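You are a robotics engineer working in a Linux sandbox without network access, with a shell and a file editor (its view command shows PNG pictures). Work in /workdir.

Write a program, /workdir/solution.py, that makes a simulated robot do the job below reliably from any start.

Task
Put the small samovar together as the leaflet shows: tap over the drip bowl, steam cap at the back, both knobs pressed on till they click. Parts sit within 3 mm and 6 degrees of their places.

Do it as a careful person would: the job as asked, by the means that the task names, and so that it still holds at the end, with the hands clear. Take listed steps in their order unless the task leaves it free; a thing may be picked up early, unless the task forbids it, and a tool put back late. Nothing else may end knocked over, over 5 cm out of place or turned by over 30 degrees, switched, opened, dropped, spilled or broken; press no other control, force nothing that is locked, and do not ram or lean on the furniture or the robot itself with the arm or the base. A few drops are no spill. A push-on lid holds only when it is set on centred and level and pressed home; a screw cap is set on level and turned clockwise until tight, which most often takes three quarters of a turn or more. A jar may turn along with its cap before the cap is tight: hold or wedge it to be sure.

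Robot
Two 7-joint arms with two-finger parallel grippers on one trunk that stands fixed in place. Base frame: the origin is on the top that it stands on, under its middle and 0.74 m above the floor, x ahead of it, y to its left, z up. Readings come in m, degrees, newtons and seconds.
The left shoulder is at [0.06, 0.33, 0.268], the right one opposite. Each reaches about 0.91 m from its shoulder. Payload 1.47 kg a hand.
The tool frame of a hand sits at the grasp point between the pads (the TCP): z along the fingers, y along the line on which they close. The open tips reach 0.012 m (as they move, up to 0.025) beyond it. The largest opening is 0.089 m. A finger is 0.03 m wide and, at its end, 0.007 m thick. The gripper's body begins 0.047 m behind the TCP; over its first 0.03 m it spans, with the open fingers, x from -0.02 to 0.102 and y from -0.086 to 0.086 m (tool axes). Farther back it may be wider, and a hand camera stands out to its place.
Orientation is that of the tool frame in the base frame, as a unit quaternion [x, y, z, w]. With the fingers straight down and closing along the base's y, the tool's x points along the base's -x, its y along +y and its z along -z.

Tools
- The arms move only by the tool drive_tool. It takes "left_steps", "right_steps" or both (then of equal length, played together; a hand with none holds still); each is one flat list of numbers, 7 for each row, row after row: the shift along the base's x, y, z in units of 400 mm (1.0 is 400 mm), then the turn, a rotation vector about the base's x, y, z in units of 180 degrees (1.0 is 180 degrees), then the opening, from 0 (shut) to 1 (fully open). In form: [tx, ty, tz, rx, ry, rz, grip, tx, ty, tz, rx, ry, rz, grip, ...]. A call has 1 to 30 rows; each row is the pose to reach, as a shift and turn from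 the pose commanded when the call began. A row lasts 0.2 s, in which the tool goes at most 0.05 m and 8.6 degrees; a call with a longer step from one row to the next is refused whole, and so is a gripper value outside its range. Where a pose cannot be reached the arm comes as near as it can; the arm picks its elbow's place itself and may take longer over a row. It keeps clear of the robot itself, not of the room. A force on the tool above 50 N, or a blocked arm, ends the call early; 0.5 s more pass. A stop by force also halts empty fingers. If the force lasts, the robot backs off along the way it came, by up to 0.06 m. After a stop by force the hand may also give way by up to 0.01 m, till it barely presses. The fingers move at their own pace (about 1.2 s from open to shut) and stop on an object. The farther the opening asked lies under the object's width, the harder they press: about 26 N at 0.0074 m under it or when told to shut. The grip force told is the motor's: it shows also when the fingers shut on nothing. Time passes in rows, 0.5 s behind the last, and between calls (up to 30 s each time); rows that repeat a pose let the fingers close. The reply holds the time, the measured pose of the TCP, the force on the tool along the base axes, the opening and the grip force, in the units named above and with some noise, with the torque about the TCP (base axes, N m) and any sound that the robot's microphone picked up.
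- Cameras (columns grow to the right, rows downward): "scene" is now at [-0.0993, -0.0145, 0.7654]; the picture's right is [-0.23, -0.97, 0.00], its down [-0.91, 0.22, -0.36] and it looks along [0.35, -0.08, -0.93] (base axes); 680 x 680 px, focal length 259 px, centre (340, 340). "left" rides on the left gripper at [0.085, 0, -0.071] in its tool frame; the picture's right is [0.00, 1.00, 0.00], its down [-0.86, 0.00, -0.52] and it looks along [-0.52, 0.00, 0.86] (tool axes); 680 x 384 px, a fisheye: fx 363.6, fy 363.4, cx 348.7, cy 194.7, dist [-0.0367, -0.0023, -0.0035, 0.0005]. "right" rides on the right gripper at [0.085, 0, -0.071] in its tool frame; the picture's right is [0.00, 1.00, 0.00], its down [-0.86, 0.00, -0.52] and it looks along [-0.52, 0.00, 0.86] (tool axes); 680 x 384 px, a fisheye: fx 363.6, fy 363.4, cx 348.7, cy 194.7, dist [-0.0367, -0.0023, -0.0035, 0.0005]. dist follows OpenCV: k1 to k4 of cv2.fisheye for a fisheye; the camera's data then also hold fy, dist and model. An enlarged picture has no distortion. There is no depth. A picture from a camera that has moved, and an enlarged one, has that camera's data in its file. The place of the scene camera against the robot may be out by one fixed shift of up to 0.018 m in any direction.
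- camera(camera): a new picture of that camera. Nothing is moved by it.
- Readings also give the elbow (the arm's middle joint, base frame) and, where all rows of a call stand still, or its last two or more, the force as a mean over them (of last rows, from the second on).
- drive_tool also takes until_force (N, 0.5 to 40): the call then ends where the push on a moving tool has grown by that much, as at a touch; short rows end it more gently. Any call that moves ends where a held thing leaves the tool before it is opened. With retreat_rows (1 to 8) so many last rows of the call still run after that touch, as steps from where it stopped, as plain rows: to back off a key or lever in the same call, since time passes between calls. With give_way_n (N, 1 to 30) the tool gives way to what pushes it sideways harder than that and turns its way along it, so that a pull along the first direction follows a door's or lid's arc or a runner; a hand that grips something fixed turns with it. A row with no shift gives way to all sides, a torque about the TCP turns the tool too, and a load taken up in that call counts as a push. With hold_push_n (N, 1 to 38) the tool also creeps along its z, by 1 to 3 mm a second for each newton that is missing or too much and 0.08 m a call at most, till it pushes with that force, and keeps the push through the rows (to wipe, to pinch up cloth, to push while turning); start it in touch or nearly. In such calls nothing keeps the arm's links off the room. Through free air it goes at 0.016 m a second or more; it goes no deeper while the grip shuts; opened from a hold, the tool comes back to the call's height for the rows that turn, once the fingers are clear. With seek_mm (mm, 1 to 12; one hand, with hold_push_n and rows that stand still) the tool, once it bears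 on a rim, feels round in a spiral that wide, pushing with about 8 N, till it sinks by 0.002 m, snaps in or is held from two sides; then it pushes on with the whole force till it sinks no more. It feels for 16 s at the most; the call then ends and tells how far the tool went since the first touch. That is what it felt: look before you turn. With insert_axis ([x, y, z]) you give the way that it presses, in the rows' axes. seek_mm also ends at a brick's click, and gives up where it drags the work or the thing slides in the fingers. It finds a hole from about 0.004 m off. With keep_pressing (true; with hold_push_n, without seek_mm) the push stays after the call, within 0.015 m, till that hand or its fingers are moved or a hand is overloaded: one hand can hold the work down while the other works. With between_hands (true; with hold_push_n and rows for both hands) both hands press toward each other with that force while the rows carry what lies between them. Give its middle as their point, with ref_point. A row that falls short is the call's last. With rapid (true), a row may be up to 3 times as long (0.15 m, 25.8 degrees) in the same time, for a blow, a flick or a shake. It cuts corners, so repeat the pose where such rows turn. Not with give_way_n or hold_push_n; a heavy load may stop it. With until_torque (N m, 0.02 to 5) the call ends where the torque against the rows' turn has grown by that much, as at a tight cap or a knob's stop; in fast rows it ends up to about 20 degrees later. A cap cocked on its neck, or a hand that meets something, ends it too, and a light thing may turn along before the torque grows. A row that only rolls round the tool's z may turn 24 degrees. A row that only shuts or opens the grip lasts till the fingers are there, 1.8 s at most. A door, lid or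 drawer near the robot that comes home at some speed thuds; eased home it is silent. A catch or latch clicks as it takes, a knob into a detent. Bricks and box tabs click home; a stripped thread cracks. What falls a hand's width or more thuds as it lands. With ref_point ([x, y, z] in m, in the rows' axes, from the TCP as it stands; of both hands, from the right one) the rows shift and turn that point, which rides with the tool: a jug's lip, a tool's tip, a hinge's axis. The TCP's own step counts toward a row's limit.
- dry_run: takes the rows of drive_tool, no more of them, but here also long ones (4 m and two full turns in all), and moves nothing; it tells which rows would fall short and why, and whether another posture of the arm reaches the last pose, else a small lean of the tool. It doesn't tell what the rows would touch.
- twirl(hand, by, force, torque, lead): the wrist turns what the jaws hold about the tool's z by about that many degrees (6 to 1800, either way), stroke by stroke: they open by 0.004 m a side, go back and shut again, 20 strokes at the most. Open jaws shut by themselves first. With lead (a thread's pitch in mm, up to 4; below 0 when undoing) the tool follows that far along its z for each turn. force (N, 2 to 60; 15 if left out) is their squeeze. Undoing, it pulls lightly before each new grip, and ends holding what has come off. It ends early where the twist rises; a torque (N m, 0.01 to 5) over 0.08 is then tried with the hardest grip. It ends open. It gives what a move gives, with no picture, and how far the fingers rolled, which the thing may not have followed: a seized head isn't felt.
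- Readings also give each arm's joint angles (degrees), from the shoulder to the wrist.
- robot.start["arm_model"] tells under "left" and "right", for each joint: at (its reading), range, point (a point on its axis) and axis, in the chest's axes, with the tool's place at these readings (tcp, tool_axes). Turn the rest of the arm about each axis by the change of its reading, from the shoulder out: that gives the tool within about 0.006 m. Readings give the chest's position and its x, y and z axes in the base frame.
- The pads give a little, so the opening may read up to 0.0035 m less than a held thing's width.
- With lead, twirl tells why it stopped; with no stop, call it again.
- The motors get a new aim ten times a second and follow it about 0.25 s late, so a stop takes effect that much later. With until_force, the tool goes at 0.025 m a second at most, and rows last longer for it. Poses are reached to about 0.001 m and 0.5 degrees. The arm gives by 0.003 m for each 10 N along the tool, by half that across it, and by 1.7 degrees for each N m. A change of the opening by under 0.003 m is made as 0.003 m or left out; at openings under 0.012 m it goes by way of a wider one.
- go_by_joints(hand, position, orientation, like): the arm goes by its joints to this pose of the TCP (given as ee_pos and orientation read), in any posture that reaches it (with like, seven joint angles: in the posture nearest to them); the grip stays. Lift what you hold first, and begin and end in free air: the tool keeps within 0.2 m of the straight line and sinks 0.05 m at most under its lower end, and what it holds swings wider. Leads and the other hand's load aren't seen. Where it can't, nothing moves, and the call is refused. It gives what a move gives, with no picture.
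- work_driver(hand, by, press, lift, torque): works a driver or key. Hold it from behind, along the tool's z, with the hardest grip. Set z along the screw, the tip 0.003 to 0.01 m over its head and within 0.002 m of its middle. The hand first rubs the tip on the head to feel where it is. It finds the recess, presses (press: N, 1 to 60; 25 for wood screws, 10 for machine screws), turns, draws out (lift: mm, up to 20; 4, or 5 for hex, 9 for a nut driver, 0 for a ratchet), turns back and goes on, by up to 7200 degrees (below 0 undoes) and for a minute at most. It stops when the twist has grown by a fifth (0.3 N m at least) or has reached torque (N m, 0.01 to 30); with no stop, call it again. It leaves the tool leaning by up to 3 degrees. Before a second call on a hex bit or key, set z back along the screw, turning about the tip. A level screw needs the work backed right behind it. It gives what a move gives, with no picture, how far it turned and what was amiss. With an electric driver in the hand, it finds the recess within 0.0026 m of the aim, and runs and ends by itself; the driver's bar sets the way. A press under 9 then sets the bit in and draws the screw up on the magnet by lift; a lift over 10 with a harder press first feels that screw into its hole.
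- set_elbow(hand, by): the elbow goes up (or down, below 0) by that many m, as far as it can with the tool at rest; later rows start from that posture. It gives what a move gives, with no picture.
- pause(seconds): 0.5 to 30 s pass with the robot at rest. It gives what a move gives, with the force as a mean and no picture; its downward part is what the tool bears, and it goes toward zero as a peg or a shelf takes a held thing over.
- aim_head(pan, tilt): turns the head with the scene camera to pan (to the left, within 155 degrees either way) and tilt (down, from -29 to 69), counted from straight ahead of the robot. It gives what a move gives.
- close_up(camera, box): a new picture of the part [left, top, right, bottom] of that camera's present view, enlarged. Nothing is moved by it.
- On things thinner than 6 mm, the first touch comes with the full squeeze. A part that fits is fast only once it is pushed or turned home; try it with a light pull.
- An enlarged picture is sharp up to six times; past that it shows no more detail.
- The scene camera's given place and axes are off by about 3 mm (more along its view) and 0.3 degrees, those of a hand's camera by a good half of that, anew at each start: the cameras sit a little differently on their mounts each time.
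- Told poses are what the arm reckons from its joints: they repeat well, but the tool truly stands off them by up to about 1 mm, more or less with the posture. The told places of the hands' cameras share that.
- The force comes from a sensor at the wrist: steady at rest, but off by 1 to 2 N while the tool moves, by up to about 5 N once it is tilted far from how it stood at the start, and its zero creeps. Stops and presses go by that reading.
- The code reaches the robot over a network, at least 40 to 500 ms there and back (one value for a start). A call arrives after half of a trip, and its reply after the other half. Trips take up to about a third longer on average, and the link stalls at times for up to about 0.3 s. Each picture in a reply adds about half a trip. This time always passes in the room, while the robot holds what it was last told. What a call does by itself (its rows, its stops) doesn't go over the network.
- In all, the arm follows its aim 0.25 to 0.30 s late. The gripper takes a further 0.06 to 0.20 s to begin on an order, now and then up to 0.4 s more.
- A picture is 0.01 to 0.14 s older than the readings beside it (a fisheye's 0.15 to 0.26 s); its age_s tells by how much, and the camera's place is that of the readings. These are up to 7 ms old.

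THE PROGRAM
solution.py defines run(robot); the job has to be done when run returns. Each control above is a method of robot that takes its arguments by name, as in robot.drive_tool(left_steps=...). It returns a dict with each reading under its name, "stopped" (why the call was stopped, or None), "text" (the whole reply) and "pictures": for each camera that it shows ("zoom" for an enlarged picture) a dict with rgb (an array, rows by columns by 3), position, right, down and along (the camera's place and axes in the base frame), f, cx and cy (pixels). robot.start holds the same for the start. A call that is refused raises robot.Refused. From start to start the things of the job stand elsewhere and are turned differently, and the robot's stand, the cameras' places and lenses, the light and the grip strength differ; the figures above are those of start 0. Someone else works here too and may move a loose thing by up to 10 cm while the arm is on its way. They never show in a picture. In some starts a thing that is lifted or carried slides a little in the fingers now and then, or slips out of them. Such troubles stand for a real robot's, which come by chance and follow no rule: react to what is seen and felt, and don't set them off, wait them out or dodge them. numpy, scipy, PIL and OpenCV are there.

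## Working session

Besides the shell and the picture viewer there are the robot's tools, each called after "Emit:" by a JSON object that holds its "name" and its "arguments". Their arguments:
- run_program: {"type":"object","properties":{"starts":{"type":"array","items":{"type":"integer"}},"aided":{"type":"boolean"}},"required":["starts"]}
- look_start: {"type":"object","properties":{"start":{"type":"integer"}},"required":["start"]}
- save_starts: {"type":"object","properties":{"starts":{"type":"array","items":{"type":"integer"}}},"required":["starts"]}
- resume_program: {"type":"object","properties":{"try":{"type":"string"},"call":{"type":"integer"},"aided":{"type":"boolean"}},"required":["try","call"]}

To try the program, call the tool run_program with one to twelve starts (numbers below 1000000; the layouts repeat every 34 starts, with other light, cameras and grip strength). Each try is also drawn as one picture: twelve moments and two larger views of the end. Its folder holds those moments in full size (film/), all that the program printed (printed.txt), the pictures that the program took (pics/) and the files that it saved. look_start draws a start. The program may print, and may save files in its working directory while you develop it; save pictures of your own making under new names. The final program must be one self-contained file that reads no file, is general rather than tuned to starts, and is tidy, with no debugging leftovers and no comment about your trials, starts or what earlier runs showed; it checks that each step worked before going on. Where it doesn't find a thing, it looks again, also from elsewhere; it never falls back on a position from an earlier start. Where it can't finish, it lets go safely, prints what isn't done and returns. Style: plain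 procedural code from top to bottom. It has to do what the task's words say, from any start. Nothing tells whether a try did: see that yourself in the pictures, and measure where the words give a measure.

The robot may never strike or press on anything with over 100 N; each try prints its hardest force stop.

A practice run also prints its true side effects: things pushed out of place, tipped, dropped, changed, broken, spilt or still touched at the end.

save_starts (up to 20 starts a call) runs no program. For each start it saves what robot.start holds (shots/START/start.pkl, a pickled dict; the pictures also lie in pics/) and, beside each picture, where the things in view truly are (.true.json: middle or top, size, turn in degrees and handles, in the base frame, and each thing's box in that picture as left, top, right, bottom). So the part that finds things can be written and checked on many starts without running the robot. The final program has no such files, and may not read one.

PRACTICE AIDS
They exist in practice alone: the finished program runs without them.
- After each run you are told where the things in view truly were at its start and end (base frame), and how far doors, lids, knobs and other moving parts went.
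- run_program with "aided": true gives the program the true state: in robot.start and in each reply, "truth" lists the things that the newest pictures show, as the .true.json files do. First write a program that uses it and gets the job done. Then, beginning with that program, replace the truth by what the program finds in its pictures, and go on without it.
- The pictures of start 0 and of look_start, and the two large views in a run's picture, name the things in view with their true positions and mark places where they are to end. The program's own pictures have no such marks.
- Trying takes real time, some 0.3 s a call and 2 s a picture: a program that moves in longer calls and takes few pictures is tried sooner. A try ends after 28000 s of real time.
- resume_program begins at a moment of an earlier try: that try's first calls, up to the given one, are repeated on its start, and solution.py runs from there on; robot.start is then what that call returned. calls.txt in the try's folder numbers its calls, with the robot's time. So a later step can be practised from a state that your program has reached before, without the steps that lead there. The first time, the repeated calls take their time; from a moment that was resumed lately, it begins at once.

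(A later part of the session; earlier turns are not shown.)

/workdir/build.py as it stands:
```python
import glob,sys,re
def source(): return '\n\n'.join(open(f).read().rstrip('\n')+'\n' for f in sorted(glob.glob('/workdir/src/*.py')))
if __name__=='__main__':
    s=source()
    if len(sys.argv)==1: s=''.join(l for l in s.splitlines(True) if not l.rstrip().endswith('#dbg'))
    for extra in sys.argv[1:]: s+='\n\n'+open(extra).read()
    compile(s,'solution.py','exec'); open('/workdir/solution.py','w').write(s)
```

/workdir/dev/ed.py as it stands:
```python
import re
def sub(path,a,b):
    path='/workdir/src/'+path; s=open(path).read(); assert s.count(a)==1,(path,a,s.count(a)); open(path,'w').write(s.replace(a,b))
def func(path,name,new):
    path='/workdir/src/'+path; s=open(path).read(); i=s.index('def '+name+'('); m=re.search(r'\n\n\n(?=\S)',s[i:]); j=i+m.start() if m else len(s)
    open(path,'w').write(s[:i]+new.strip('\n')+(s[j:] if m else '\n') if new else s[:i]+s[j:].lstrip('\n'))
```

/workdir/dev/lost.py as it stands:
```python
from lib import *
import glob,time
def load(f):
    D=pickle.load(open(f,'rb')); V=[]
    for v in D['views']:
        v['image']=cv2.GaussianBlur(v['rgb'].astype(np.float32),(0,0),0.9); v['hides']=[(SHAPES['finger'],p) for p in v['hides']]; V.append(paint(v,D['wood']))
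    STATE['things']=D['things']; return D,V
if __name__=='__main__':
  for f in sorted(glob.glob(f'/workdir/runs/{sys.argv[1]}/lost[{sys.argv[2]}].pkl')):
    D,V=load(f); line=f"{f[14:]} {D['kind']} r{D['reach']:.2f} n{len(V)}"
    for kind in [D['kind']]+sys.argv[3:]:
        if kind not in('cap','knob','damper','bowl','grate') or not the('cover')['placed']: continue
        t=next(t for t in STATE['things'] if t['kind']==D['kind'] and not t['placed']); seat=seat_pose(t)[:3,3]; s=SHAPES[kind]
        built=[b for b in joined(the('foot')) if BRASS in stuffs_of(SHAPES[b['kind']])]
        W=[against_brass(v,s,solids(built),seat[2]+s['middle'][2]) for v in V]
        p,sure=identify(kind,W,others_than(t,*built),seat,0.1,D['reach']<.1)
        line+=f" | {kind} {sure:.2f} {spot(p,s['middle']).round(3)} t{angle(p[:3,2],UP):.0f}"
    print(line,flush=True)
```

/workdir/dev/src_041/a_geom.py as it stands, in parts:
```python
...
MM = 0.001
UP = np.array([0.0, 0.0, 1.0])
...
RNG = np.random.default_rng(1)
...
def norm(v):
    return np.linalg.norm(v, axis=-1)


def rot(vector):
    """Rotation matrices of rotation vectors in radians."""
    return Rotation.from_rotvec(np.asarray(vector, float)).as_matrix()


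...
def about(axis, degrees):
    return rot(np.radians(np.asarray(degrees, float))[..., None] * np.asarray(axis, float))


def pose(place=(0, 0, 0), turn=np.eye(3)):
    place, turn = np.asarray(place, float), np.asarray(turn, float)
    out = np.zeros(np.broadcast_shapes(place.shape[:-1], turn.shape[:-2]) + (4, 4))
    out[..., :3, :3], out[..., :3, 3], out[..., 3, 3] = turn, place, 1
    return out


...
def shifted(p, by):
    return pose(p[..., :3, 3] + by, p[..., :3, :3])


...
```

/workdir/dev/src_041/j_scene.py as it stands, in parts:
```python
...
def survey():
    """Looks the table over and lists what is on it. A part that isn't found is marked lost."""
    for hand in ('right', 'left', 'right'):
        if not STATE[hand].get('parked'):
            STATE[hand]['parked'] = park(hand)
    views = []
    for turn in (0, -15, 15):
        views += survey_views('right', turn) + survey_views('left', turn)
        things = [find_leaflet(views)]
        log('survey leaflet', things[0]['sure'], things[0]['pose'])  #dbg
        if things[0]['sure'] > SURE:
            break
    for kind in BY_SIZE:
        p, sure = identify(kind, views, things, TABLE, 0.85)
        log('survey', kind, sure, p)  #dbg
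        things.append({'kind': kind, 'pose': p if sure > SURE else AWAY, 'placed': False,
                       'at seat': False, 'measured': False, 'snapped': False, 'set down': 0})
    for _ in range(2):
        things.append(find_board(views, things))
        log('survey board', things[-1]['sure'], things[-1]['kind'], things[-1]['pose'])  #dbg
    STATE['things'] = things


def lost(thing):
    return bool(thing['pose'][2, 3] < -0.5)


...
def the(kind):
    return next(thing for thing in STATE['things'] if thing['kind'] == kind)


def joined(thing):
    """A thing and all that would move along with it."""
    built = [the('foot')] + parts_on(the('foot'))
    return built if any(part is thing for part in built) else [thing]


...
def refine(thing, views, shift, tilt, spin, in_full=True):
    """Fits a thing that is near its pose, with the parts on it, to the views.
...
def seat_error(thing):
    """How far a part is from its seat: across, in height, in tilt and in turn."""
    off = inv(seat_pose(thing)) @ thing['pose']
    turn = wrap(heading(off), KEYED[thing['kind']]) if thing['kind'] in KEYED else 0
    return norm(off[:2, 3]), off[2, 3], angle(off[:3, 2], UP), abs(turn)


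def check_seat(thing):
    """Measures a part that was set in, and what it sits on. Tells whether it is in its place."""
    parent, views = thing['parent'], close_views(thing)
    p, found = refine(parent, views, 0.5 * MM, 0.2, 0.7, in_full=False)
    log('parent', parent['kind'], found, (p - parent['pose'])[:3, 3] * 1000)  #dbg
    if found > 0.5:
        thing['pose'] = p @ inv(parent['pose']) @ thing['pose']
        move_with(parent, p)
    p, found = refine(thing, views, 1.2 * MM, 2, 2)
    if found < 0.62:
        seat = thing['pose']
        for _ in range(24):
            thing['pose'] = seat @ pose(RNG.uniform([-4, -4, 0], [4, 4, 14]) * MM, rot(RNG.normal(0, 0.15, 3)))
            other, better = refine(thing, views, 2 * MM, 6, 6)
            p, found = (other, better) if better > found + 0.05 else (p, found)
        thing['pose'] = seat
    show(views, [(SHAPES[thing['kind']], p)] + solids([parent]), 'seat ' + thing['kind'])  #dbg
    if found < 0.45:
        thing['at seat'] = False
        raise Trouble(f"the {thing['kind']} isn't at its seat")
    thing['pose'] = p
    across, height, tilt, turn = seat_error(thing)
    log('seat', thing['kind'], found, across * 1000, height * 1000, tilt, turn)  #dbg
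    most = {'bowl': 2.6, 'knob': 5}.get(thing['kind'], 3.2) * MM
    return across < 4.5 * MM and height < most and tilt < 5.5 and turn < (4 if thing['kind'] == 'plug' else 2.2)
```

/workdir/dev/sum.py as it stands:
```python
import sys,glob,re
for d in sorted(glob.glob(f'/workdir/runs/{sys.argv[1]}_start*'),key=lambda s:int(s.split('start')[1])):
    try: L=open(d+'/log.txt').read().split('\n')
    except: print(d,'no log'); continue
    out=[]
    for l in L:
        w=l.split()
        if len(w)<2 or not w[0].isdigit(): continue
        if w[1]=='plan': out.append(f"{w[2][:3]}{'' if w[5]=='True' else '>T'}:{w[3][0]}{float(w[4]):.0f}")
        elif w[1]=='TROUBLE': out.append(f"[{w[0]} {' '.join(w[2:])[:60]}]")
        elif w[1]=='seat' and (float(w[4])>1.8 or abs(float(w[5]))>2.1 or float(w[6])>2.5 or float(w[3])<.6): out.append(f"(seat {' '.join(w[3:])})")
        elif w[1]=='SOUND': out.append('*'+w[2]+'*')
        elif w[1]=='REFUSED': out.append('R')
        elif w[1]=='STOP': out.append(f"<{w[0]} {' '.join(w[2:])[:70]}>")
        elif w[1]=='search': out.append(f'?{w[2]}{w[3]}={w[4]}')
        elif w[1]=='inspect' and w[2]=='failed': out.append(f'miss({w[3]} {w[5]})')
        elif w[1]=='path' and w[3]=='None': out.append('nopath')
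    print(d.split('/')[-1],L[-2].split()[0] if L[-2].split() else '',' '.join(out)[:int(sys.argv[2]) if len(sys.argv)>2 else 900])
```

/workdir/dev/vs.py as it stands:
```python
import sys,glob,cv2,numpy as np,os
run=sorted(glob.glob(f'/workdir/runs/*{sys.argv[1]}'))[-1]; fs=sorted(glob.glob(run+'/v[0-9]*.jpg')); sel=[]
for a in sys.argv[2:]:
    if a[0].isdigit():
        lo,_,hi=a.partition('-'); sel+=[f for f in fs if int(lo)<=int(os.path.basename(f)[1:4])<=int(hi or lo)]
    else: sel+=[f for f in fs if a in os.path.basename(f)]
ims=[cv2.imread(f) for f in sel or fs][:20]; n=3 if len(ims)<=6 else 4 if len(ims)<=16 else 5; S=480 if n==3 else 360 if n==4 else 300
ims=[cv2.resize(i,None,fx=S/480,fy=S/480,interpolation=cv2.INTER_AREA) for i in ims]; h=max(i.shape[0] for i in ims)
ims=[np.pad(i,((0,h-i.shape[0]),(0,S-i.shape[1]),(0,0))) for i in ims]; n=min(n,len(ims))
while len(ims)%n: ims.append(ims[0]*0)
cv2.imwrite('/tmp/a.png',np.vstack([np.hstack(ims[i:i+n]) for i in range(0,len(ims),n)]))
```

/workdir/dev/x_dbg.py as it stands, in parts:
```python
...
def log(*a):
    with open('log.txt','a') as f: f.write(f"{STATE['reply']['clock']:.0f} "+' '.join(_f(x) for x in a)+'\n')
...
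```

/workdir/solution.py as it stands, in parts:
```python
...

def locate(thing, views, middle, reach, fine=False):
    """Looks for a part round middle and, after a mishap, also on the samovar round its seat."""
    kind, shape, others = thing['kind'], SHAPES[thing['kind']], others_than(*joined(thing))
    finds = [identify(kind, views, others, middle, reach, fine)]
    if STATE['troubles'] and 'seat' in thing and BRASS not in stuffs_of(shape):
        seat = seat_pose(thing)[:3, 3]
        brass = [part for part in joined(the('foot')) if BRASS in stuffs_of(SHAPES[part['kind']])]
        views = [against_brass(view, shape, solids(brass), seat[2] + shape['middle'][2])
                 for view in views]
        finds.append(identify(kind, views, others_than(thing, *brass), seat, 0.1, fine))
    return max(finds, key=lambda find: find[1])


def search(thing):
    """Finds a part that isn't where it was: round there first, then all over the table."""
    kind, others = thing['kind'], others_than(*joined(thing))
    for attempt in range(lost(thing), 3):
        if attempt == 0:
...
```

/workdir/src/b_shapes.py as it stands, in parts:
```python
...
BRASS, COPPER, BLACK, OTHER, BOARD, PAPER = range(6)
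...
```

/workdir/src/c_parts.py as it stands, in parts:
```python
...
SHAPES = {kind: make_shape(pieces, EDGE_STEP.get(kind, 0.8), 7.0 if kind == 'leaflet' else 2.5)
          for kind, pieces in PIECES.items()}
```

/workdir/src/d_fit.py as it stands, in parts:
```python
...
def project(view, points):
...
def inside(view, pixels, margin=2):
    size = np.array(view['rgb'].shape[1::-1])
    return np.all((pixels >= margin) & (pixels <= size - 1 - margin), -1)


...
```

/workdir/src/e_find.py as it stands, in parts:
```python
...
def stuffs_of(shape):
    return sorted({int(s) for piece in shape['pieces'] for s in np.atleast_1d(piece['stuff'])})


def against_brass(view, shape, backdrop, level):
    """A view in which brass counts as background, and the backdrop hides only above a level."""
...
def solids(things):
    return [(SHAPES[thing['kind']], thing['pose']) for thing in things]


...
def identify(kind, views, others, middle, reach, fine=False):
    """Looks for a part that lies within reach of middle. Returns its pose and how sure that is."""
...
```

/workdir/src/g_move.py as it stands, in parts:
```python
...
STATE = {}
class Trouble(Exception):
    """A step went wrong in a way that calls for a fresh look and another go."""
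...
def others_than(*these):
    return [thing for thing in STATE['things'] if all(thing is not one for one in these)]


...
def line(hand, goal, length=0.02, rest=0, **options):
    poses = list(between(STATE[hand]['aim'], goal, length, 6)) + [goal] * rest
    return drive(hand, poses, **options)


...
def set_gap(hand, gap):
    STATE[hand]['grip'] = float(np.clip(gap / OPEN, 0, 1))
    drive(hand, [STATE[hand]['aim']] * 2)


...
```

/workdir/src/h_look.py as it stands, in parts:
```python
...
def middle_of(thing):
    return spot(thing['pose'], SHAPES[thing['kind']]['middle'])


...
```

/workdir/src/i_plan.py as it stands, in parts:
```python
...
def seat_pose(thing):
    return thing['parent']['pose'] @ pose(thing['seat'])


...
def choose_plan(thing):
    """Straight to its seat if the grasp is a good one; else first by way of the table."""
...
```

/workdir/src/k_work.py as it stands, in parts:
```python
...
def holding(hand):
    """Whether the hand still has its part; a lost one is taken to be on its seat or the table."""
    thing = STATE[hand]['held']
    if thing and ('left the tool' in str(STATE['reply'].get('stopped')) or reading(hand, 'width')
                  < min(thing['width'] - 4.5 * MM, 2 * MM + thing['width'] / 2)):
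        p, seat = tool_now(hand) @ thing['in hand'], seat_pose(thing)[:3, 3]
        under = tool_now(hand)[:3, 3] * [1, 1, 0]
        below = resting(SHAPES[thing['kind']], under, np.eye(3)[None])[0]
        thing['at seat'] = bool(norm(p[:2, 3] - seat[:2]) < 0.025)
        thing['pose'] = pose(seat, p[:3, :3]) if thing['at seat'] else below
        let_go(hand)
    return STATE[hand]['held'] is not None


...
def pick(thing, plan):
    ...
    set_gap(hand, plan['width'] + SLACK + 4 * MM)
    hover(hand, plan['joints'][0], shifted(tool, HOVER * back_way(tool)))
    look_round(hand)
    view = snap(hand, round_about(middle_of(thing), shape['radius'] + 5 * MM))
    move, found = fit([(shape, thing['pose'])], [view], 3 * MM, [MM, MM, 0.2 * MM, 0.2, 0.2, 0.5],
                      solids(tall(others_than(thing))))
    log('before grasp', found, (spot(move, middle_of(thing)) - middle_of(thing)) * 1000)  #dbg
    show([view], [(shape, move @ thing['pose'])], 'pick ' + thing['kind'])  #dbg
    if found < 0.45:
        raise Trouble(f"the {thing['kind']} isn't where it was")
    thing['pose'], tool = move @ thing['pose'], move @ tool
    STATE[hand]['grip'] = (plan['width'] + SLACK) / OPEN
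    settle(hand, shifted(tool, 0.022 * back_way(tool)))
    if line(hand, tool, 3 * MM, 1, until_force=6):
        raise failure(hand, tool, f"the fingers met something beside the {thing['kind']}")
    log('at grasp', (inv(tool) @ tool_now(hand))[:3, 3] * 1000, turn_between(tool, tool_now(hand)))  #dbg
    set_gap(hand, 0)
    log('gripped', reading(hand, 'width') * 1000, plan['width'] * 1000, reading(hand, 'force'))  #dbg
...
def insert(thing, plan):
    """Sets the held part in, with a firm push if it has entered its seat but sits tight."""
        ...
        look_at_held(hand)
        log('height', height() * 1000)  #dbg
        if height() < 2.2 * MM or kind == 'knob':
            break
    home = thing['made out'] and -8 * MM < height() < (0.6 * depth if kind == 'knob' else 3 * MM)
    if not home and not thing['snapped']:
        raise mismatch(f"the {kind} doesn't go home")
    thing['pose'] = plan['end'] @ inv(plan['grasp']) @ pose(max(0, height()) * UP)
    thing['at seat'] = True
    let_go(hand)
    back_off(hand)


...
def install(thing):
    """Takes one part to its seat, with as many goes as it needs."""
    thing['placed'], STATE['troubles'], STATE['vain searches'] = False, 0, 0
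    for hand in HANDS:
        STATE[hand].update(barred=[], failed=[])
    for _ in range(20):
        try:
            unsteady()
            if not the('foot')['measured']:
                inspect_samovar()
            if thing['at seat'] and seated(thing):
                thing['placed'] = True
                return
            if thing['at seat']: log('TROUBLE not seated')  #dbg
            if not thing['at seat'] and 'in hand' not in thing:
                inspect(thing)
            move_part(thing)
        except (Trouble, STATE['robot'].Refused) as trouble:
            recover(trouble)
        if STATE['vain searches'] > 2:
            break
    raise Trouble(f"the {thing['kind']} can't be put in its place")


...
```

Emit:
{"name": "run_program", "arguments": {"starts": [1,2,7,11,28,30]}}

```text
start 1: the program ran to its end; ended at 2246 s after 1663 calls; force stops 0; side effects: none; picture: runs/044_start1/film.png
truly, at the start (base frame, m): samovar foot middle [0.322, -0.208, 0.03], turned 132.0 degrees; samovar tank middle [0.462, 0.144, 0.089], turned -28.0 degrees; drip bowl middle [0.236, 0.219, 0.024], turned -89.0 degrees; fire grate middle [0.269, 0.132, 0.026], turned 35.0 degrees; tap plug middle [0.312, -0.61, 0.036], turned 69.0 degrees; samovar cover middle [0.435, -0.478, 0.024], turned -90.0 degrees; steam cap middle [0.263, -0.583, 0.021], turned 24.0 degrees; samovar crown middle [0.229, -0.431, 0.029], turned 146.0 degrees; flue damper middle [0.199, -0.599, 0.024], turned 119.0 degrees; cover knob middle [0.371, -0.385, 0.014], turned 67.0 degrees; cover knob middle [0.27, -0.537, 0.019], turned 56.0 degrees; samovar leaflet middle [0.629, -0.255, 0.133], turned -90.0 degrees; samovar tank board middle [0.354, 0.119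, 0.011], turned -95.0 degrees
truly, at the end (base frame, m): samovar foot middle [0.322, -0.208, 0.03], turned 132.0 degrees; samovar tank middle [0.318, -0.211, 0.128], turned 133.0 degrees; drip bowl middle [0.372, -0.162, 0.022], turned -105.0 degrees; tap plug middle [0.362, -0.17, 0.109], turned 133.0 degrees; samovar cover middle [0.301, -0.227, 0.168], turned 133.0 degrees; steam cap middle [0.27, -0.257, 0.177], turned 66.0 degrees; samovar crown middle [0.301, -0.227, 0.202], turned 13.0 degrees; flue damper middle [0.301, -0.229, 0.22], turned -131.0 degrees; cover knob middle [0.272, -0.196, 0.178], turned -142.0 degrees; cover knob middle [0.331, -0.259, 0.178], turned -44.0 degrees
the plug was DROPPED
the cover may have been moved
the cap was DROPPED
there is no way to take the cap
the knob was DROPPED
the crown was DROPPED
the damper was DROPPED
the samovar is put together

start 2: the program ran to its end; ended at 2535 s after 1405 calls; force stops 0; side effects: none; picture: runs/044_start2/film.png
truly, at the start (base frame, m): samovar foot middle [0.388, -0.168, 0.03], turned -177.0 degrees; samovar tank middle [0.382, 0.233, 0.089], turned 86.0 degrees; drip bowl middle [0.229, 0.204, 0.024], turned -125.0 degrees; fire grate middle [0.225, -0.024, 0.026], turned -143.0 degrees; tap plug middle [0.505, -0.642, 0.036], turned 101.0 degrees; samovar cover middle [0.419, -0.396, 0.022], turned 80.0 degrees; steam cap middle [0.228, -0.541, 0.021], turned -62.0 degrees; samovar crown middle [0.394, -0.521, 0.029], turned 48.0 degrees; flue damper middle [0.224, -0.614, 0.029], turned -57.0 degrees; cover knob middle [0.29, -0.455, 0.018], turned 79.0 degrees; cover knob middle [0.289, -0.527, 0.018], turned 55.0 degrees; samovar leaflet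 middle [0.628, -0.215, 0.133], turned -90.0 degrees; samovar tank board middle [0.34, 0.111, 0.011], turned -83.0 degrees; samovar parts board middle [0.361, -0.537, 0.015], turned -92.0 degrees
truly, at the end (base frame, m): samovar foot middle [0.389, -0.168, 0.03], turned -177.0 degrees; samovar tank middle [0.39, -0.174, 0.128], turned -178.0 degrees; drip bowl middle [0.386, -0.103, 0.022], turned -167.0 degrees; tap plug middle [0.388, -0.114, 0.109], turned 2.0 degrees; samovar cover middle [0.392, -0.198, 0.168], turned -178.0 degrees; steam cap middle [0.393, -0.241, 0.177], turned 30.0 degrees; samovar crown middle [0.391, -0.199, 0.202], turned 4.0 degrees; flue damper middle [0.39, -0.198, 0.22], turned 162.0 degrees; cover knob middle [0.349, -0.199, 0.178], turned 103.0 degrees; cover knob middle [0.435, -0.196, 0.178], turned -26.0 degrees
the crown may have been moved
the crown was DROPPED
the damper was DROPPED
the fingers met something beside the damper
the damper wasn't gripped right
the samovar is put together

start 7: the program ran to its end; ended at 1565 s after 1188 calls; force stops 0; side effects: none; picture: runs/044_start7/film.png
truly, at the start (base frame, m): samovar foot middle [0.427, -0.255, 0.03], turned 2.0 degrees; samovar tank middle [0.397, 0.214, 0.089], turned -136.0 degrees; drip bowl middle [0.234, 0.128, 0.024], turned -12.0 degrees; fire grate middle [0.424, 0.004, 0.026], turned -129.0 degrees; tap plug middle [0.466, -0.567, 0.036], turned -84.0 degrees; samovar cover middle [0.433, -0.481, 0.024], turned -92.0 degrees; steam cap middle [0.272, -0.635, 0.021], turned -6.0 degrees; samovar crown middle [0.241, -0.483, 0.029], turned 30.0 degrees; flue damper middle [0.219, -0.587, 0.029], turned -43.0 degrees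; cover knob middle [0.276, -0.391, 0.019], turned -71.0 degrees; cover knob middle [0.356, -0.437, 0.019], turned 83.0 degrees; samovar leaflet middle [0.632, -0.238, 0.133], turned -90.0 degrees; samovar tank board middle [0.356, 0.096, 0.011], turned -88.0 degrees
truly, at the end (base frame, m): samovar foot middle [0.427, -0.255, 0.03], turned 2.0 degrees; samovar tank middle [0.427, -0.249, 0.128], turned 2.0 degrees; drip bowl middle [0.43, -0.322, 0.022], turned 170.0 degrees; fire grate middle [0.426, -0.225, 0.053], turned -66.0 degrees; tap plug middle [0.43, -0.309, 0.109], turned 3.0 degrees; samovar cover middle [0.425, -0.225, 0.168], turned 2.0 degrees; steam cap middle [0.424, -0.182, 0.177], turned 13.0 degrees; samovar crown middle [0.425, -0.225, 0.202], turned -143.0 degrees; flue damper middle [0.426, -0.226, 0.22], turned 112.0 degrees; cover knob middle [0.468, -0.224, 0.178], turned -94.0 degrees; cover knob middle [0.382, -0.226, 0.178], turned 28.0 degrees
the crown was DROPPED
the fingers met something beside the crown
the damper was DROPPED
the samovar is put together

start 11: the program ran to its end; ended at 3334 s after 2171 calls; force stops 0; side effects: none; picture: runs/044_start11/film.png
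truly, at the start (base frame, m): samovar foot middle [0.268, 0.117, 0.03], turned -66.0 degrees; samovar tank middle [0.445, 0.51, 0.089], turned -117.0 degrees; drip bowl middle [0.258, 0.482, 0.024], turned 169.0 degrees; fire grate middle [0.224, 0.326, 0.026], turned 142.0 degrees; tap plug middle [0.486, -0.33, 0.027], turned 60.0 degrees; samovar cover middle [0.421, -0.172, 0.024], turned 13.0 degrees; steam cap middle [0.221, -0.376, 0.009], turned 178.0 degrees; samovar crown middle [0.216, -0.136, 0.029], turned 6.0 degrees; flue damper middle [0.374, -0.322, 0.029], turned -165.0 degrees; cover knob middle [0.31, -0.167, 0.019], turned 120.0 degrees; cover knob middle [0.255, -0.268, 0.019], turned -153.0 degrees; samovar leaflet middle [0.608, 0.045, 0.133], turned -90.0 degrees; samovar parts board middle [0.33, -0.235, 0.015], turned -93.0 degrees; samovar tank board middle [0.352, 0.436, 0.011], turned -88.0 degrees
truly, at the end (base frame, m): samovar foot middle [0.268, 0.117, 0.03], turned -66.0 degrees; samovar tank middle [0.274, 0.119, 0.128], turned -66.0 degrees; drip bowl middle [0.207, 0.088, 0.022], turned 65.0 degrees; tap plug middle [0.219, 0.095, 0.109], turned 114.0 degrees; samovar cover middle [0.295, 0.129, 0.168], turned -65.0 degrees; steam cap middle [0.334, 0.147, 0.177], turned 138.0 degrees; samovar crown middle [0.295, 0.128, 0.202], turned 133.0 degrees; flue damper middle [0.294, 0.128, 0.22], turned 48.0 degrees; cover knob middle [0.313, 0.09, 0.178], turned 104.0 degrees; cover knob middle [0.277, 0.168, 0.178], turned 41.0 degrees
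the bowl may have been moved
the cap was DROPPED
the knob was DROPPED
the crown was DROPPED
the damper was DROPPED
the damper can't be made out
the damper can't be made out
the damper can't be made out
the damper can't be made out
the damper can't be made out
the damper can't be made out
the damper can't be made out
the samovar is put together

start 28: the program ran to its end; ended at 1028 s after 755 calls; force stops 0; side effects: none; picture: runs/044_start28/film.png
truly, at the start (base frame, m): samovar foot middle [0.3, 0.11, 0.03], turned 19.0 degrees; samovar tank middle [0.458, 0.432, 0.089], turned -103.0 degrees; drip bowl middle [0.23, 0.424, 0.024], turned 57.0 degrees; fire grate middle [0.208, 0.323, 0.026], turned 129.0 degrees; tap plug middle [0.263, -0.266, 0.036], turned -76.0 degrees; samovar cover middle [0.477, -0.203, 0.024], turned -97.0 degrees; steam cap middle [0.308, -0.27, 0.021], turned 150.0 degrees; samovar crown middle [0.29, -0.365, 0.027], turned -175.0 degrees; flue damper middle [0.527, -0.304, 0.024], turned -172.0 degrees; cover knob middle [0.387, -0.223, 0.018], turned -7.0 degrees; cover knob middle [0.347, -0.249, 0.019], turned -164.0 degrees; samovar leaflet middle [0.628, 0.085, 0.133], turned -90.0 degrees; samovar parts board middle [0.36, -0.225, 0.015], turned -90.0 degrees; samovar tank board middle [0.344, 0.41, 0.011], turned -88.0 degrees
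truly, at the end (base frame, m): samovar foot middle [0.3, 0.11, 0.03], turned 19.0 degrees; samovar tank middle [0.299, 0.115, 0.128], turned 19.0 degrees; drip bowl middle [0.323, 0.048, 0.022], turned 62.0 degrees; tap plug middle [0.319, 0.042, 0.03], turned 145.0 degrees; samovar cover middle [0.477, -0.203, 0.024], turned -97.0 degrees; steam cap middle [0.308, -0.27, 0.021], turned 150.0 degrees; samovar crown middle [0.29, -0.365, 0.027], turned -175.0 degrees; flue damper middle [0.527, -0.304, 0.024], turned -172.0 degrees; cover knob middle [0.387, -0.223, 0.018], turned -7.0 degrees; cover knob middle [0.347, -0.249, 0.019], turned -164.0 degrees
the grate was DROPPED
the grate isn't where it was
the plug was DROPPED
the plug is nowhere to be seen
the plug is nowhere to be seen
the plug is nowhere to be seen
giving up: the plug can't be put in its place
not done: plug, cover, cap, knob, knob, crown, damper

start 30: the program ran to its end; ended at 2455 s after 1567 calls; force stops 0; side effects: none; picture: runs/044_start30/film.png
truly, at the start (base frame, m): samovar foot middle [0.293, -0.151, 0.03], turned 145.0 degrees; samovar tank middle [0.32, 0.247, 0.089], turned -56.0 degrees; drip bowl middle [0.162, 0.168, 0.024], turned -82.0 degrees; fire grate middle [0.195, 0.026, 0.026], turned 168.0 degrees; tap plug middle [0.26, -0.566, 0.036], turned 157.0 degrees; samovar cover middle [0.368, -0.428, 0.024], turned -18.0 degrees; steam cap middle [0.186, -0.487, 0.021], turned 50.0 degrees; samovar crown middle [0.172, -0.375, 0.029], turned 71.0 degrees; flue damper middle [0.38, -0.544, 0.029], turned -94.0 degrees; cover knob middle [0.268, -0.378, 0.019], turned -64.0 degrees; cover knob middle [0.254, -0.462, 0.019], turned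 81.0 degrees; samovar leaflet middle [0.578, -0.165, 0.133], turned -90.0 degrees; samovar tank board middle [0.311, 0.145, 0.011], turned -89.0 degrees
truly, at the end (base frame, m): samovar foot middle [0.293, -0.151, 0.03], turned 145.0 degrees; samovar tank middle [0.29, -0.156, 0.128], turned 144.0 degrees; drip bowl middle [0.331, -0.096, 0.022], turned -117.0 degrees; tap plug middle [0.325, -0.107, 0.109], turned 145.0 degrees; samovar cover middle [0.277, -0.175, 0.168], turned 144.0 degrees; steam cap middle [0.252, -0.21, 0.177], turned -166.0 degrees; samovar crown middle [0.276, -0.175, 0.202], turned -52.0 degrees; flue damper middle [0.276, -0.174, 0.22], turned -158.0 degrees; cover knob middle [0.242, -0.15, 0.178], turned 101.0 degrees; cover knob middle [0.311, -0.201, 0.178], turned -55.0 degrees
the cap was DROPPED
the knob was DROPPED
the crown was DROPPED
the damper was DROPPED
the samovar is put together
```

```bash
cd /workdir && python build.py; python dev/sum.py 044 1700
```

```text
044_start1 2239 gra:r1 bow:r1 tan:l1 plu>T:r1 plu:l4 [457 the plug was DROPPED] miss(plug 0) ?plug0=0.77 plu>T:r13 plu>T:r12 plu:l4 cov:r1 ?cover0=0.82 [822 the cover may have been moved] cov:r1 cap:r1 [976 the cap was DROPPED] miss(cap 0) ?cap0=0.80 [1030 there is no way to take the cap] cap:r0 kno:r3 [1209 the knob was DROPPED] miss(knob 0) ?knob0=0.79 kno>T:l27 kno>T:l5 kno:l1 *snap* kno>T:r8 kno:r0 *snap* cro:r2 *thud* [1678 the crown was DROPPED] miss(crown 0) ?crown0=0 ?crown1=0.75 cro>T:r4 cro:r0 dam:r1 *thud* [2020 the damper was DROPPED] miss(damper 0) ?damper0=0.79 dam:l2
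044_start2 2525 gra:r0 bow:r1 tan:l1 plu>T:r1 plu:l3 cov:r1 [787 not seated] cov:r0 cap:r1 kno>T:r8 kno:r0 (seat 0.73 0.52 2.28 1.60 0) *snap* kno>T:r9 kno:r0 *snap* cro:r1 ?crown0=0.81 [1466 the crown may have been moved] cro:r1 *thud* [1535 the crown was DROPPED] miss(crown 0) ?crown0=0 ?crown1=0.82 cro:r1 dam:r1 [1924 the damper was DROPPED] miss(damper 0) ?damper0=0.57 miss(damper 0.54) ?damper0=0.60 dam>T:r17 [2094 the fingers met something beside the damper] dam>T:r17 *thud* [2154 the damper wasn't gripped right] miss(damper 0.58) ?damper0=0.75 dam>T:r10 dam:r0 (seat 0.75 0.09 0.15 2.89 0)
044_start7 1557 gra:r0 bow:r0 tan:r1 plu:r2 cov:r0 [553 not seated] cov:r0 cap:r1 kno>T:r9 kno:r0 *snap* kno>T:r7 kno:r1 *snap* cro:r1 *thud* [1009 the crown was DROPPED] miss(crown 0) ?crown0=0.88 cro>T:r5 [1093 the fingers met something beside the crown] cro>T:r5 cro:r0 dam:r0 [1355 the damper was DROPPED] *thud* miss(damper 0) ?damper0=0.89 dam:r1
044_start11 3325 gra:l2 bow:l1 ?bowl0=0.92 [254 the bowl may have been moved] bow:l1 tan:l0 plu:r3 cov:r0 cap>T:r9 cap:r1 [800 the cap was DROPPED] miss(cap 0.11) ?cap0=0.82 cap:l0 kno>T:r7 kno:l0 [1118 the knob was DROPPED] miss(knob 0) ?knob0=0.81 kno>T:r34 kno>T:l8 kno:l1 *snap* kno>T:r8 kno>T:l8 kno:r1 *snap* cro:r1 *thud* [1770 the crown was DROPPED] miss(crown 0) ?crown0=0.79 cro>T:l4 cro:l0 dam:r1 *thud* [2125 the damper was DROPPED] miss(damper 0) ?damper0=0.58 miss(damper 0.53) ?damper0=0.60 miss(damper 0.52) ?damper0=0.60 [2263 the damper can't be made out] miss(damper 0.54) ?damper0=0.61 miss(damper 0.54) ?damper0=0.62 miss(damper 0.54) ?damper0=0.61 [2373 the damper can't be made out] miss(damper 0.54) ?damper0=0.61 miss(damper 0.52) ?damper0=0.61 miss(damper 0.52) ?damper0=0.61 [2485 the damper can't be made out] miss(damper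 0.53) ?damper0=0.61 miss(damper 0.54) ?damper0=0.60 miss(damper 0.51) ?damper0=0.56 [2606 the damper can't be made out] miss(damper 0.53) ?damper0=0.61 miss(damper 0.54) ?damper0=0.58 miss(damper 0.52) ?damper0=0.58 [2722 the damper can't be made out] miss(damper 0.53) ?damper0=0.58 miss(damper 0.54) ?damper0=0.56 miss(damper 0.54) ?damper0=0.59 [2845 the damper can't be made out] miss(damper 0.56) ?damper0=0.59 miss(damper 0.55) ?damper0=0.59 miss(damper 0.52) ?damper0=0.61 [2952 the damper can't be made out] miss(damper 0.51) ?damper0=0.60 miss(damper 0.55) ?damper0=0.55 ?damper1=0.77 dam>T:r7 dam:l0
044_start28  gra:l3 [166 the grate was DROPPED] gra:l3 [195 the grate isn't where it was] gra>T:r9 gra>T:r10 gra:l0 bow:l2 tan:l0 plu:r3 [616 the plug was DROPPED] miss(plug 0.20) ?plug0=0.12 ?plug1=0.35 ?plug2=0.44 [748 the plug is nowhere to be seen] miss(plug 0) ?plug0=0.18 ?plug1=0.46 ?plug2=0.43 [884 the plug is nowhere to be seen] miss(plug 0) ?plug0=0.16 ?plug1=0.39 ?plug2=0.45 [1018 the plug is nowhere to be seen]
044_start30 2444 gra:r1 bow:r1 tan:l0 plu>T:r1 plu:l4 cov:r1 cap:r2 [733 the cap was DROPPED] miss(cap 0) ?cap0=0.83 cap:r1 kno>T:r8 kno:r1 *thud* [1062 the knob was DROPPED] miss(knob 0) ?knob0=0.84 kno>T:r10 kno>T:r7 kno:r1 *snap* kno>T:r9 kno:r0 *snap* cro:r3 *thud* [1631 the crown was DROPPED] miss(crown 0) ?crown0=0.15 ?crown1=0.77 cro>T:r15 cro>T:r4 cro:l0 miss(damper 0) ?damper0=0.82 dam:r1 *thud* [2163 the damper was DROPPED] miss(damper 0) ?damper0=0.82 dam>T:r11 dam:r1 (seat 0.88 1.09 2.25 0.74 0) (seat 0.74 0.80 2.16 1.21 0)
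```

```bash
cd /workdir; grep -c 'dbg\|FAULT' solution.py; for s in 2 7; do grep -B9 -A1 'not seated' runs/044_start$s/log.txt | cut -c1-120; echo; done; grep 'search damper' runs/044_start11/log.txt | sed -n '1,3p;$p'; grep -A22 'FAULT drop damper' runs/044_start2/log.txt | cut -c1-130; ls runs/044_start11 runs/044_start2 | grep 'miss_damper\|pick_damper' | tr '\n' ' ' | cut -c1-2000
```

```text
0
728 held 0.92 [-1.00 -0.18 0.28] [-0.14 -0.14 0.03]
728 target 0.84 [-0.40 -0.01 -0.09]
741 inserted 0 0 [-0.58 0.24 -0.24] [0.10 -0.10 -0.10]
741 held 0.84 [-0.49 -0.24 -1.18] [0.45 0.12 -2.75]
741 height 1.22
766 parent tank 0.81 [-0.21 -0.78 -0.17]
766 seat cover 0.91 0.89 0.08 0.28 4.93
787 parent tank 0.81 [-0.11 -0.23 0.27]
787 seat cover 0.88 0.80 0.03 0.64 4.96
787 TROUBLE not seated
787 plan cover right 0.11 True 0.06 0.58 [0.39 -0.20 0.19] None

515   push -1.94 [-0.40 -0.10 16.50]
516   push -2.44 [-1.40 -0.40 18.90]
518   push -2.44 [-0.40 -0.90 21]
519 held 0.89 [0.13 0.56 -1.27] [0.32 0.08 3.66]
519 height -1.07
538 parent tank 0.80 [-0.33 0.28 0.35]
538 seat cover 0.86 0.29 -0.47 0.33 3.25
553 parent tank 0.80 [-0.21 -0.37 -0.76]
553 seat cover 0.88 0.12 -0.15 0.63 3.18
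553 TROUBLE not seated
553 plan cover right 0.11 True 0.26 0.42 [0.43 -0.23 0.19] None

2186 search damper 0 0.58 [0.2909 0.1276 0.2043 t15.2 y1.2]
2228 search damper 0 0.60 [0.2935 0.1152 0.2304 t137.0 y17.1]
2263 search damper 0 0.60 [0.2933 0.1310 0.2035 t10.6 y-0.0]
3080 search damper 1 0.77 [0.3132 -0.0843 0.0209 t98.1 y-24.7]
1921 FAULT drop damper [27 -6.15 0.00]
1924 TROUBLE the damper was DROPPED
1958 inspect failed damper 2 0
1996 search damper 0 0.57 [0.3993 -0.1838 0.2264 t113.4 y4.6]
2013 inspect failed damper 2 0.54
2043 search damper 0 0.60 [0.3892 -0.1827 0.2260 t123.6 y-1.9]
2061 inspect damper 2 0.59 0.56 [0.3817 -0.1864 0.2331 t137.7 y-4.5]
2061 plan damper right 17.42 False 2.74 25.00 [0.34 -0.58 0.05] None
2089 before grasp 0.52 [0.49 1.04 0.04]
2094 TROUBLE the fingers met something beside the damper
2112 inspect damper 2 0.61 0.59 [0.3817 -0.1905 0.2306 t164.3 y-0.8]
2112 plan damper right 16.62 False 30.65 25.00 [0.41 -0.45 0.05] None
2143 before grasp 0.69 [2.73 -0.96 0.02]
2149   SOUND thud
2149 at grasp [-0.06 -0.25 0.13] 0.12
2152 gripped 7.70 39.70 [-1.70 1.70 4.70]
2154 TROUBLE the damper wasn't gripped right
2171 inspect damper 2 0.58 0.48 [0.3891 -0.1973 0.2251 t123.2 y-8.4]
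2171 inspect failed damper 2 0.58
2202 search damper 0 0.75 [0.4778 -0.1975 0.0249 t111.9 y-4.5]
2232 inspect damper 2 0.73 0.81 [0.4783 -0.1970 0.0230 t111.8 y-24.5]
2232 plan damper right 9.67 False 67.03 45.00 [0.39 -0.50 0.05] None
2259 before grasp 0.92 [-0.74 1.13 -0.04]
v126_pick_damper.jpg v127_miss_damper.jpg v128_miss_damper.jpg v129_miss_damper.jpg v130_miss_damper.jpg v131_miss_damper.jpg v132_miss_damper.jpg v133_miss_damper.jpg v134_miss_damper.jpg v135_miss_damper.jpg v136_miss_damper.jpg v137_miss_damper.jpg v138_miss_damper.jpg v139_miss_damper.jpg v140_miss_damper.jpg v141_miss_damper.jpg v142_miss_damper.jpg v143_miss_damper.jpg v144_miss_damper.jpg v145_miss_damper.jpg v146_miss_damper.jpg v147_miss_damper.jpg v148_miss_damper.jpg v149_miss_damper.jpg v150_miss_damper.jpg v151_miss_damper.jpg v152_miss_damper.jpg v153_miss_damper.jpg v154_miss_damper.jpg v155_miss_damper.jpg v156_miss_damper.jpg v157_miss_damper.jpg v158_miss_damper.jpg v159_miss_damper.jpg v160_miss_damper.jpg v161_miss_damper.jpg v162_miss_damper.jpg v165_miss_damper.jpg v166_miss_damper.jpg v167_miss_damper.jpg v168_miss_damper.jpg v169_miss_damper.jpg v170_miss_damper.jpg v171_miss_damper.jpg v172_miss_damper.jpg v173_miss_damper.jpg v174_miss_damper.jpg v177_pick_damper.jpg v180_pick_damper.jpg v104_pick_damper.jpg v105_miss_damper.jpg v106_miss_damper.jpg v107_miss_damper.jpg v108_miss_damper.jpg v111_pick_damper.jpg v114_pick_damper.jpg v117_miss_damper.jpg v118_miss_damper.jpg v121_pick_damper.jpg v124_pick_damper.jpg 
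```

```bash
cd /workdir && python dev/vs.py 044_start2 107-112 && cp /tmp/a.png /tmp/b.png && python dev/vs.py 044_start11 129-131 && python -c "
import cv2,numpy as np
a,b=cv2.imread('/tmp/b.png'),cv2.imread('/tmp/a.png'); cv2.imwrite('/tmp/a.png',cv2.resize(np.vstack([a,b]),None,fx=.65,fy=.65,interpolation=cv2.INTER_AREA))"
```

```text
(no output)
```

View /tmp/a.png

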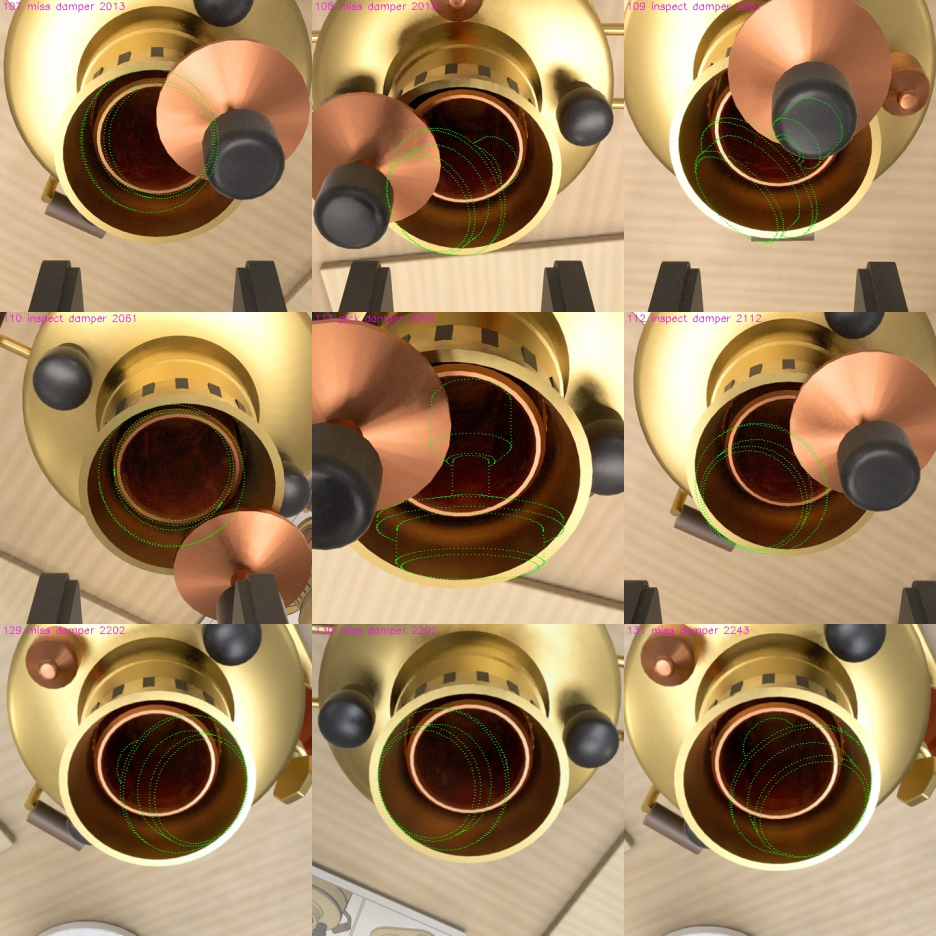

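```bash
cd /workdir/dev && cat > ghost.py <<'EOF'
from lost import *
for f in sorted(glob.glob('/workdir/runs/04[34]_*/lost[1235].pkl'))[int(sys.argv[1])::2]:
    D,V=load(f)
    t=next(t for t in STATE['things'] if t['kind']==D['kind'] and not t['placed'])
    if 'seat' not in t or D['reach']>.1: continue
    seat=t['pose']=seat_pose(t)
    if not all(inside(v,project(v,middle_of(t)),40) for v in V): continue
    p,found=refine(t,V,1.2*MM,2,2); first=found
    for _ in range(24):
        t['pose']=seat@pose(RNG.uniform([-4,-4,0],[4,4,14])*MM,rot(RNG.normal(0,.15,3))); o,b=refine(t,V,2*MM,6,6)
        if b>found+.05: p,found=o,b
    t['pose']=p; e=seat_error(t); print(f[14:],D['kind'],f'{first:.2f} {found:.2f} across {e[0]*1e3:.0f} h {e[1]*1e3:.0f} tilt {e[2]:.0f}',flush=True)
EOF
export OMP_NUM_THREADS=1 OPENBLAS_NUM_THREADS=1; (timeout 500 python ghost.py 0 & timeout 500 python ghost.py 1; wait) | sort -k2
```

```text
044_start1/lost5.pkl cap 0.17 0.31 across 9 h 5 tilt 14
```

```bash
cd /workdir && cat > /tmp/e.py <<'EOF'
import sys; sys.path.insert(0,'/workdir/dev')
from ed import *
func('j_scene.py','locate','''
def locate(thing, views, middle, reach, fine=False):
    """Looks for a part round middle and, after a mishap, on the flat top round its seat.

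    A find on the brass counts for less, since reflections there can look like a part.
    """
    kind, shape, others = thing['kind'], SHAPES[thing['kind']], others_than(*joined(thing))
    finds = [identify(kind, views, others, middle, reach, fine)]
    if STATE['troubles'] and 'seat' in thing and kind in ('bowl', 'cap', 'knob'):
        seat = seat_pose(thing)[:3, 3]
        brass = [part for part in joined(the('foot')) if BRASS in stuffs_of(SHAPES[part['kind']])]
        views = [against_brass(view, shape, solids(brass), seat[2] + shape['middle'][2])
                 for view in views]
        p, sure = identify(kind, views, others_than(thing, *brass), seat, 0.1, fine)
        finds.append((p, sure - 0.08))
    return max(finds, key=lambda find: find[1])
''')
sub('j_scene.py',"""    if found < 0.45:
        thing['at seat'] = False""","""    if found < (0.66 if thing['fell'] else 0.45):
        thing['at seat'] = False""")
sub('j_scene.py',"    if found < 0.62:\n","    if found < 0.66:\n")
sub('j_scene.py',"""'at seat': False, 'measured': False, 'snapped': False, 'set down': 0})""","""'at seat': False, 'measured': False, 'snapped': False, 'fell': False,
                       'set down': 0})""")
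sub('k_work.py',"""        thing['at seat'] = bool(norm(p[:2, 3] - seat[:2]) < 0.025)
""","""        thing['at seat'], thing['fell'] = bool(norm(p[:2, 3] - seat[:2]) < 0.025), True
""")
sub('k_work.py',"""    thing['at seat'] = True
    let_go""","""    thing['at seat'], thing['fell'] = True, False
    let_go""")
sub('k_work.py',"""                thing['placed'] = True
""","""                thing['placed'], thing['fell'] = True, False
""")
EOF
python /tmp/e.py
cat > dev/x_drop2.py <<'EOF'
_line_up,_once,_begin,_table_plan,_R=line_up,set(),begin,table_plan,[None]
def begin(robot):
    _begin(robot); _R[0]=np.random.default_rng(int(robot.start['pictures']['scene']['rgb'].sum()))
def table_plan(*a):
    return None if 'quit' in _once and the('foot')['pose'][1,3]>0 else _table_plan(*a)
def line_up(thing,plan):
    k,hand=thing['kind'],plan['hand']
    if k in('grate','bowl','cap','knob','crown','damper') and k not in _once:
        _once.add(k); now=STATE[hand]['aim']; d=about(UP,_R[0].uniform(0,360))[:,0]*_R[0].uniform(0,.004 if k in('cap','knob') else .012)
        line(hand,shifted(now,d),.01); log('FAULT drop',k,d*1000); thing['width']+=.005; set_gap(hand,thing['width']+.004)
        STATE['reply']['stopped']='left the tool'; holding(hand); raise Trouble(f'the {k} was DROPPED')
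    return _line_up(thing,plan)
_clear=clear_hands
def clear_hands():
    t=the('damper')
    if t['placed']:
        t['placed']=False; pick(t,choose_plan(t)); _once.add('quit'); log('TROUBLE quitting with the damper in hand')
    _clear()
EOF
python build.py dev/x_dbg.py dev/x_drop2.py
```

```text
(no output)
```

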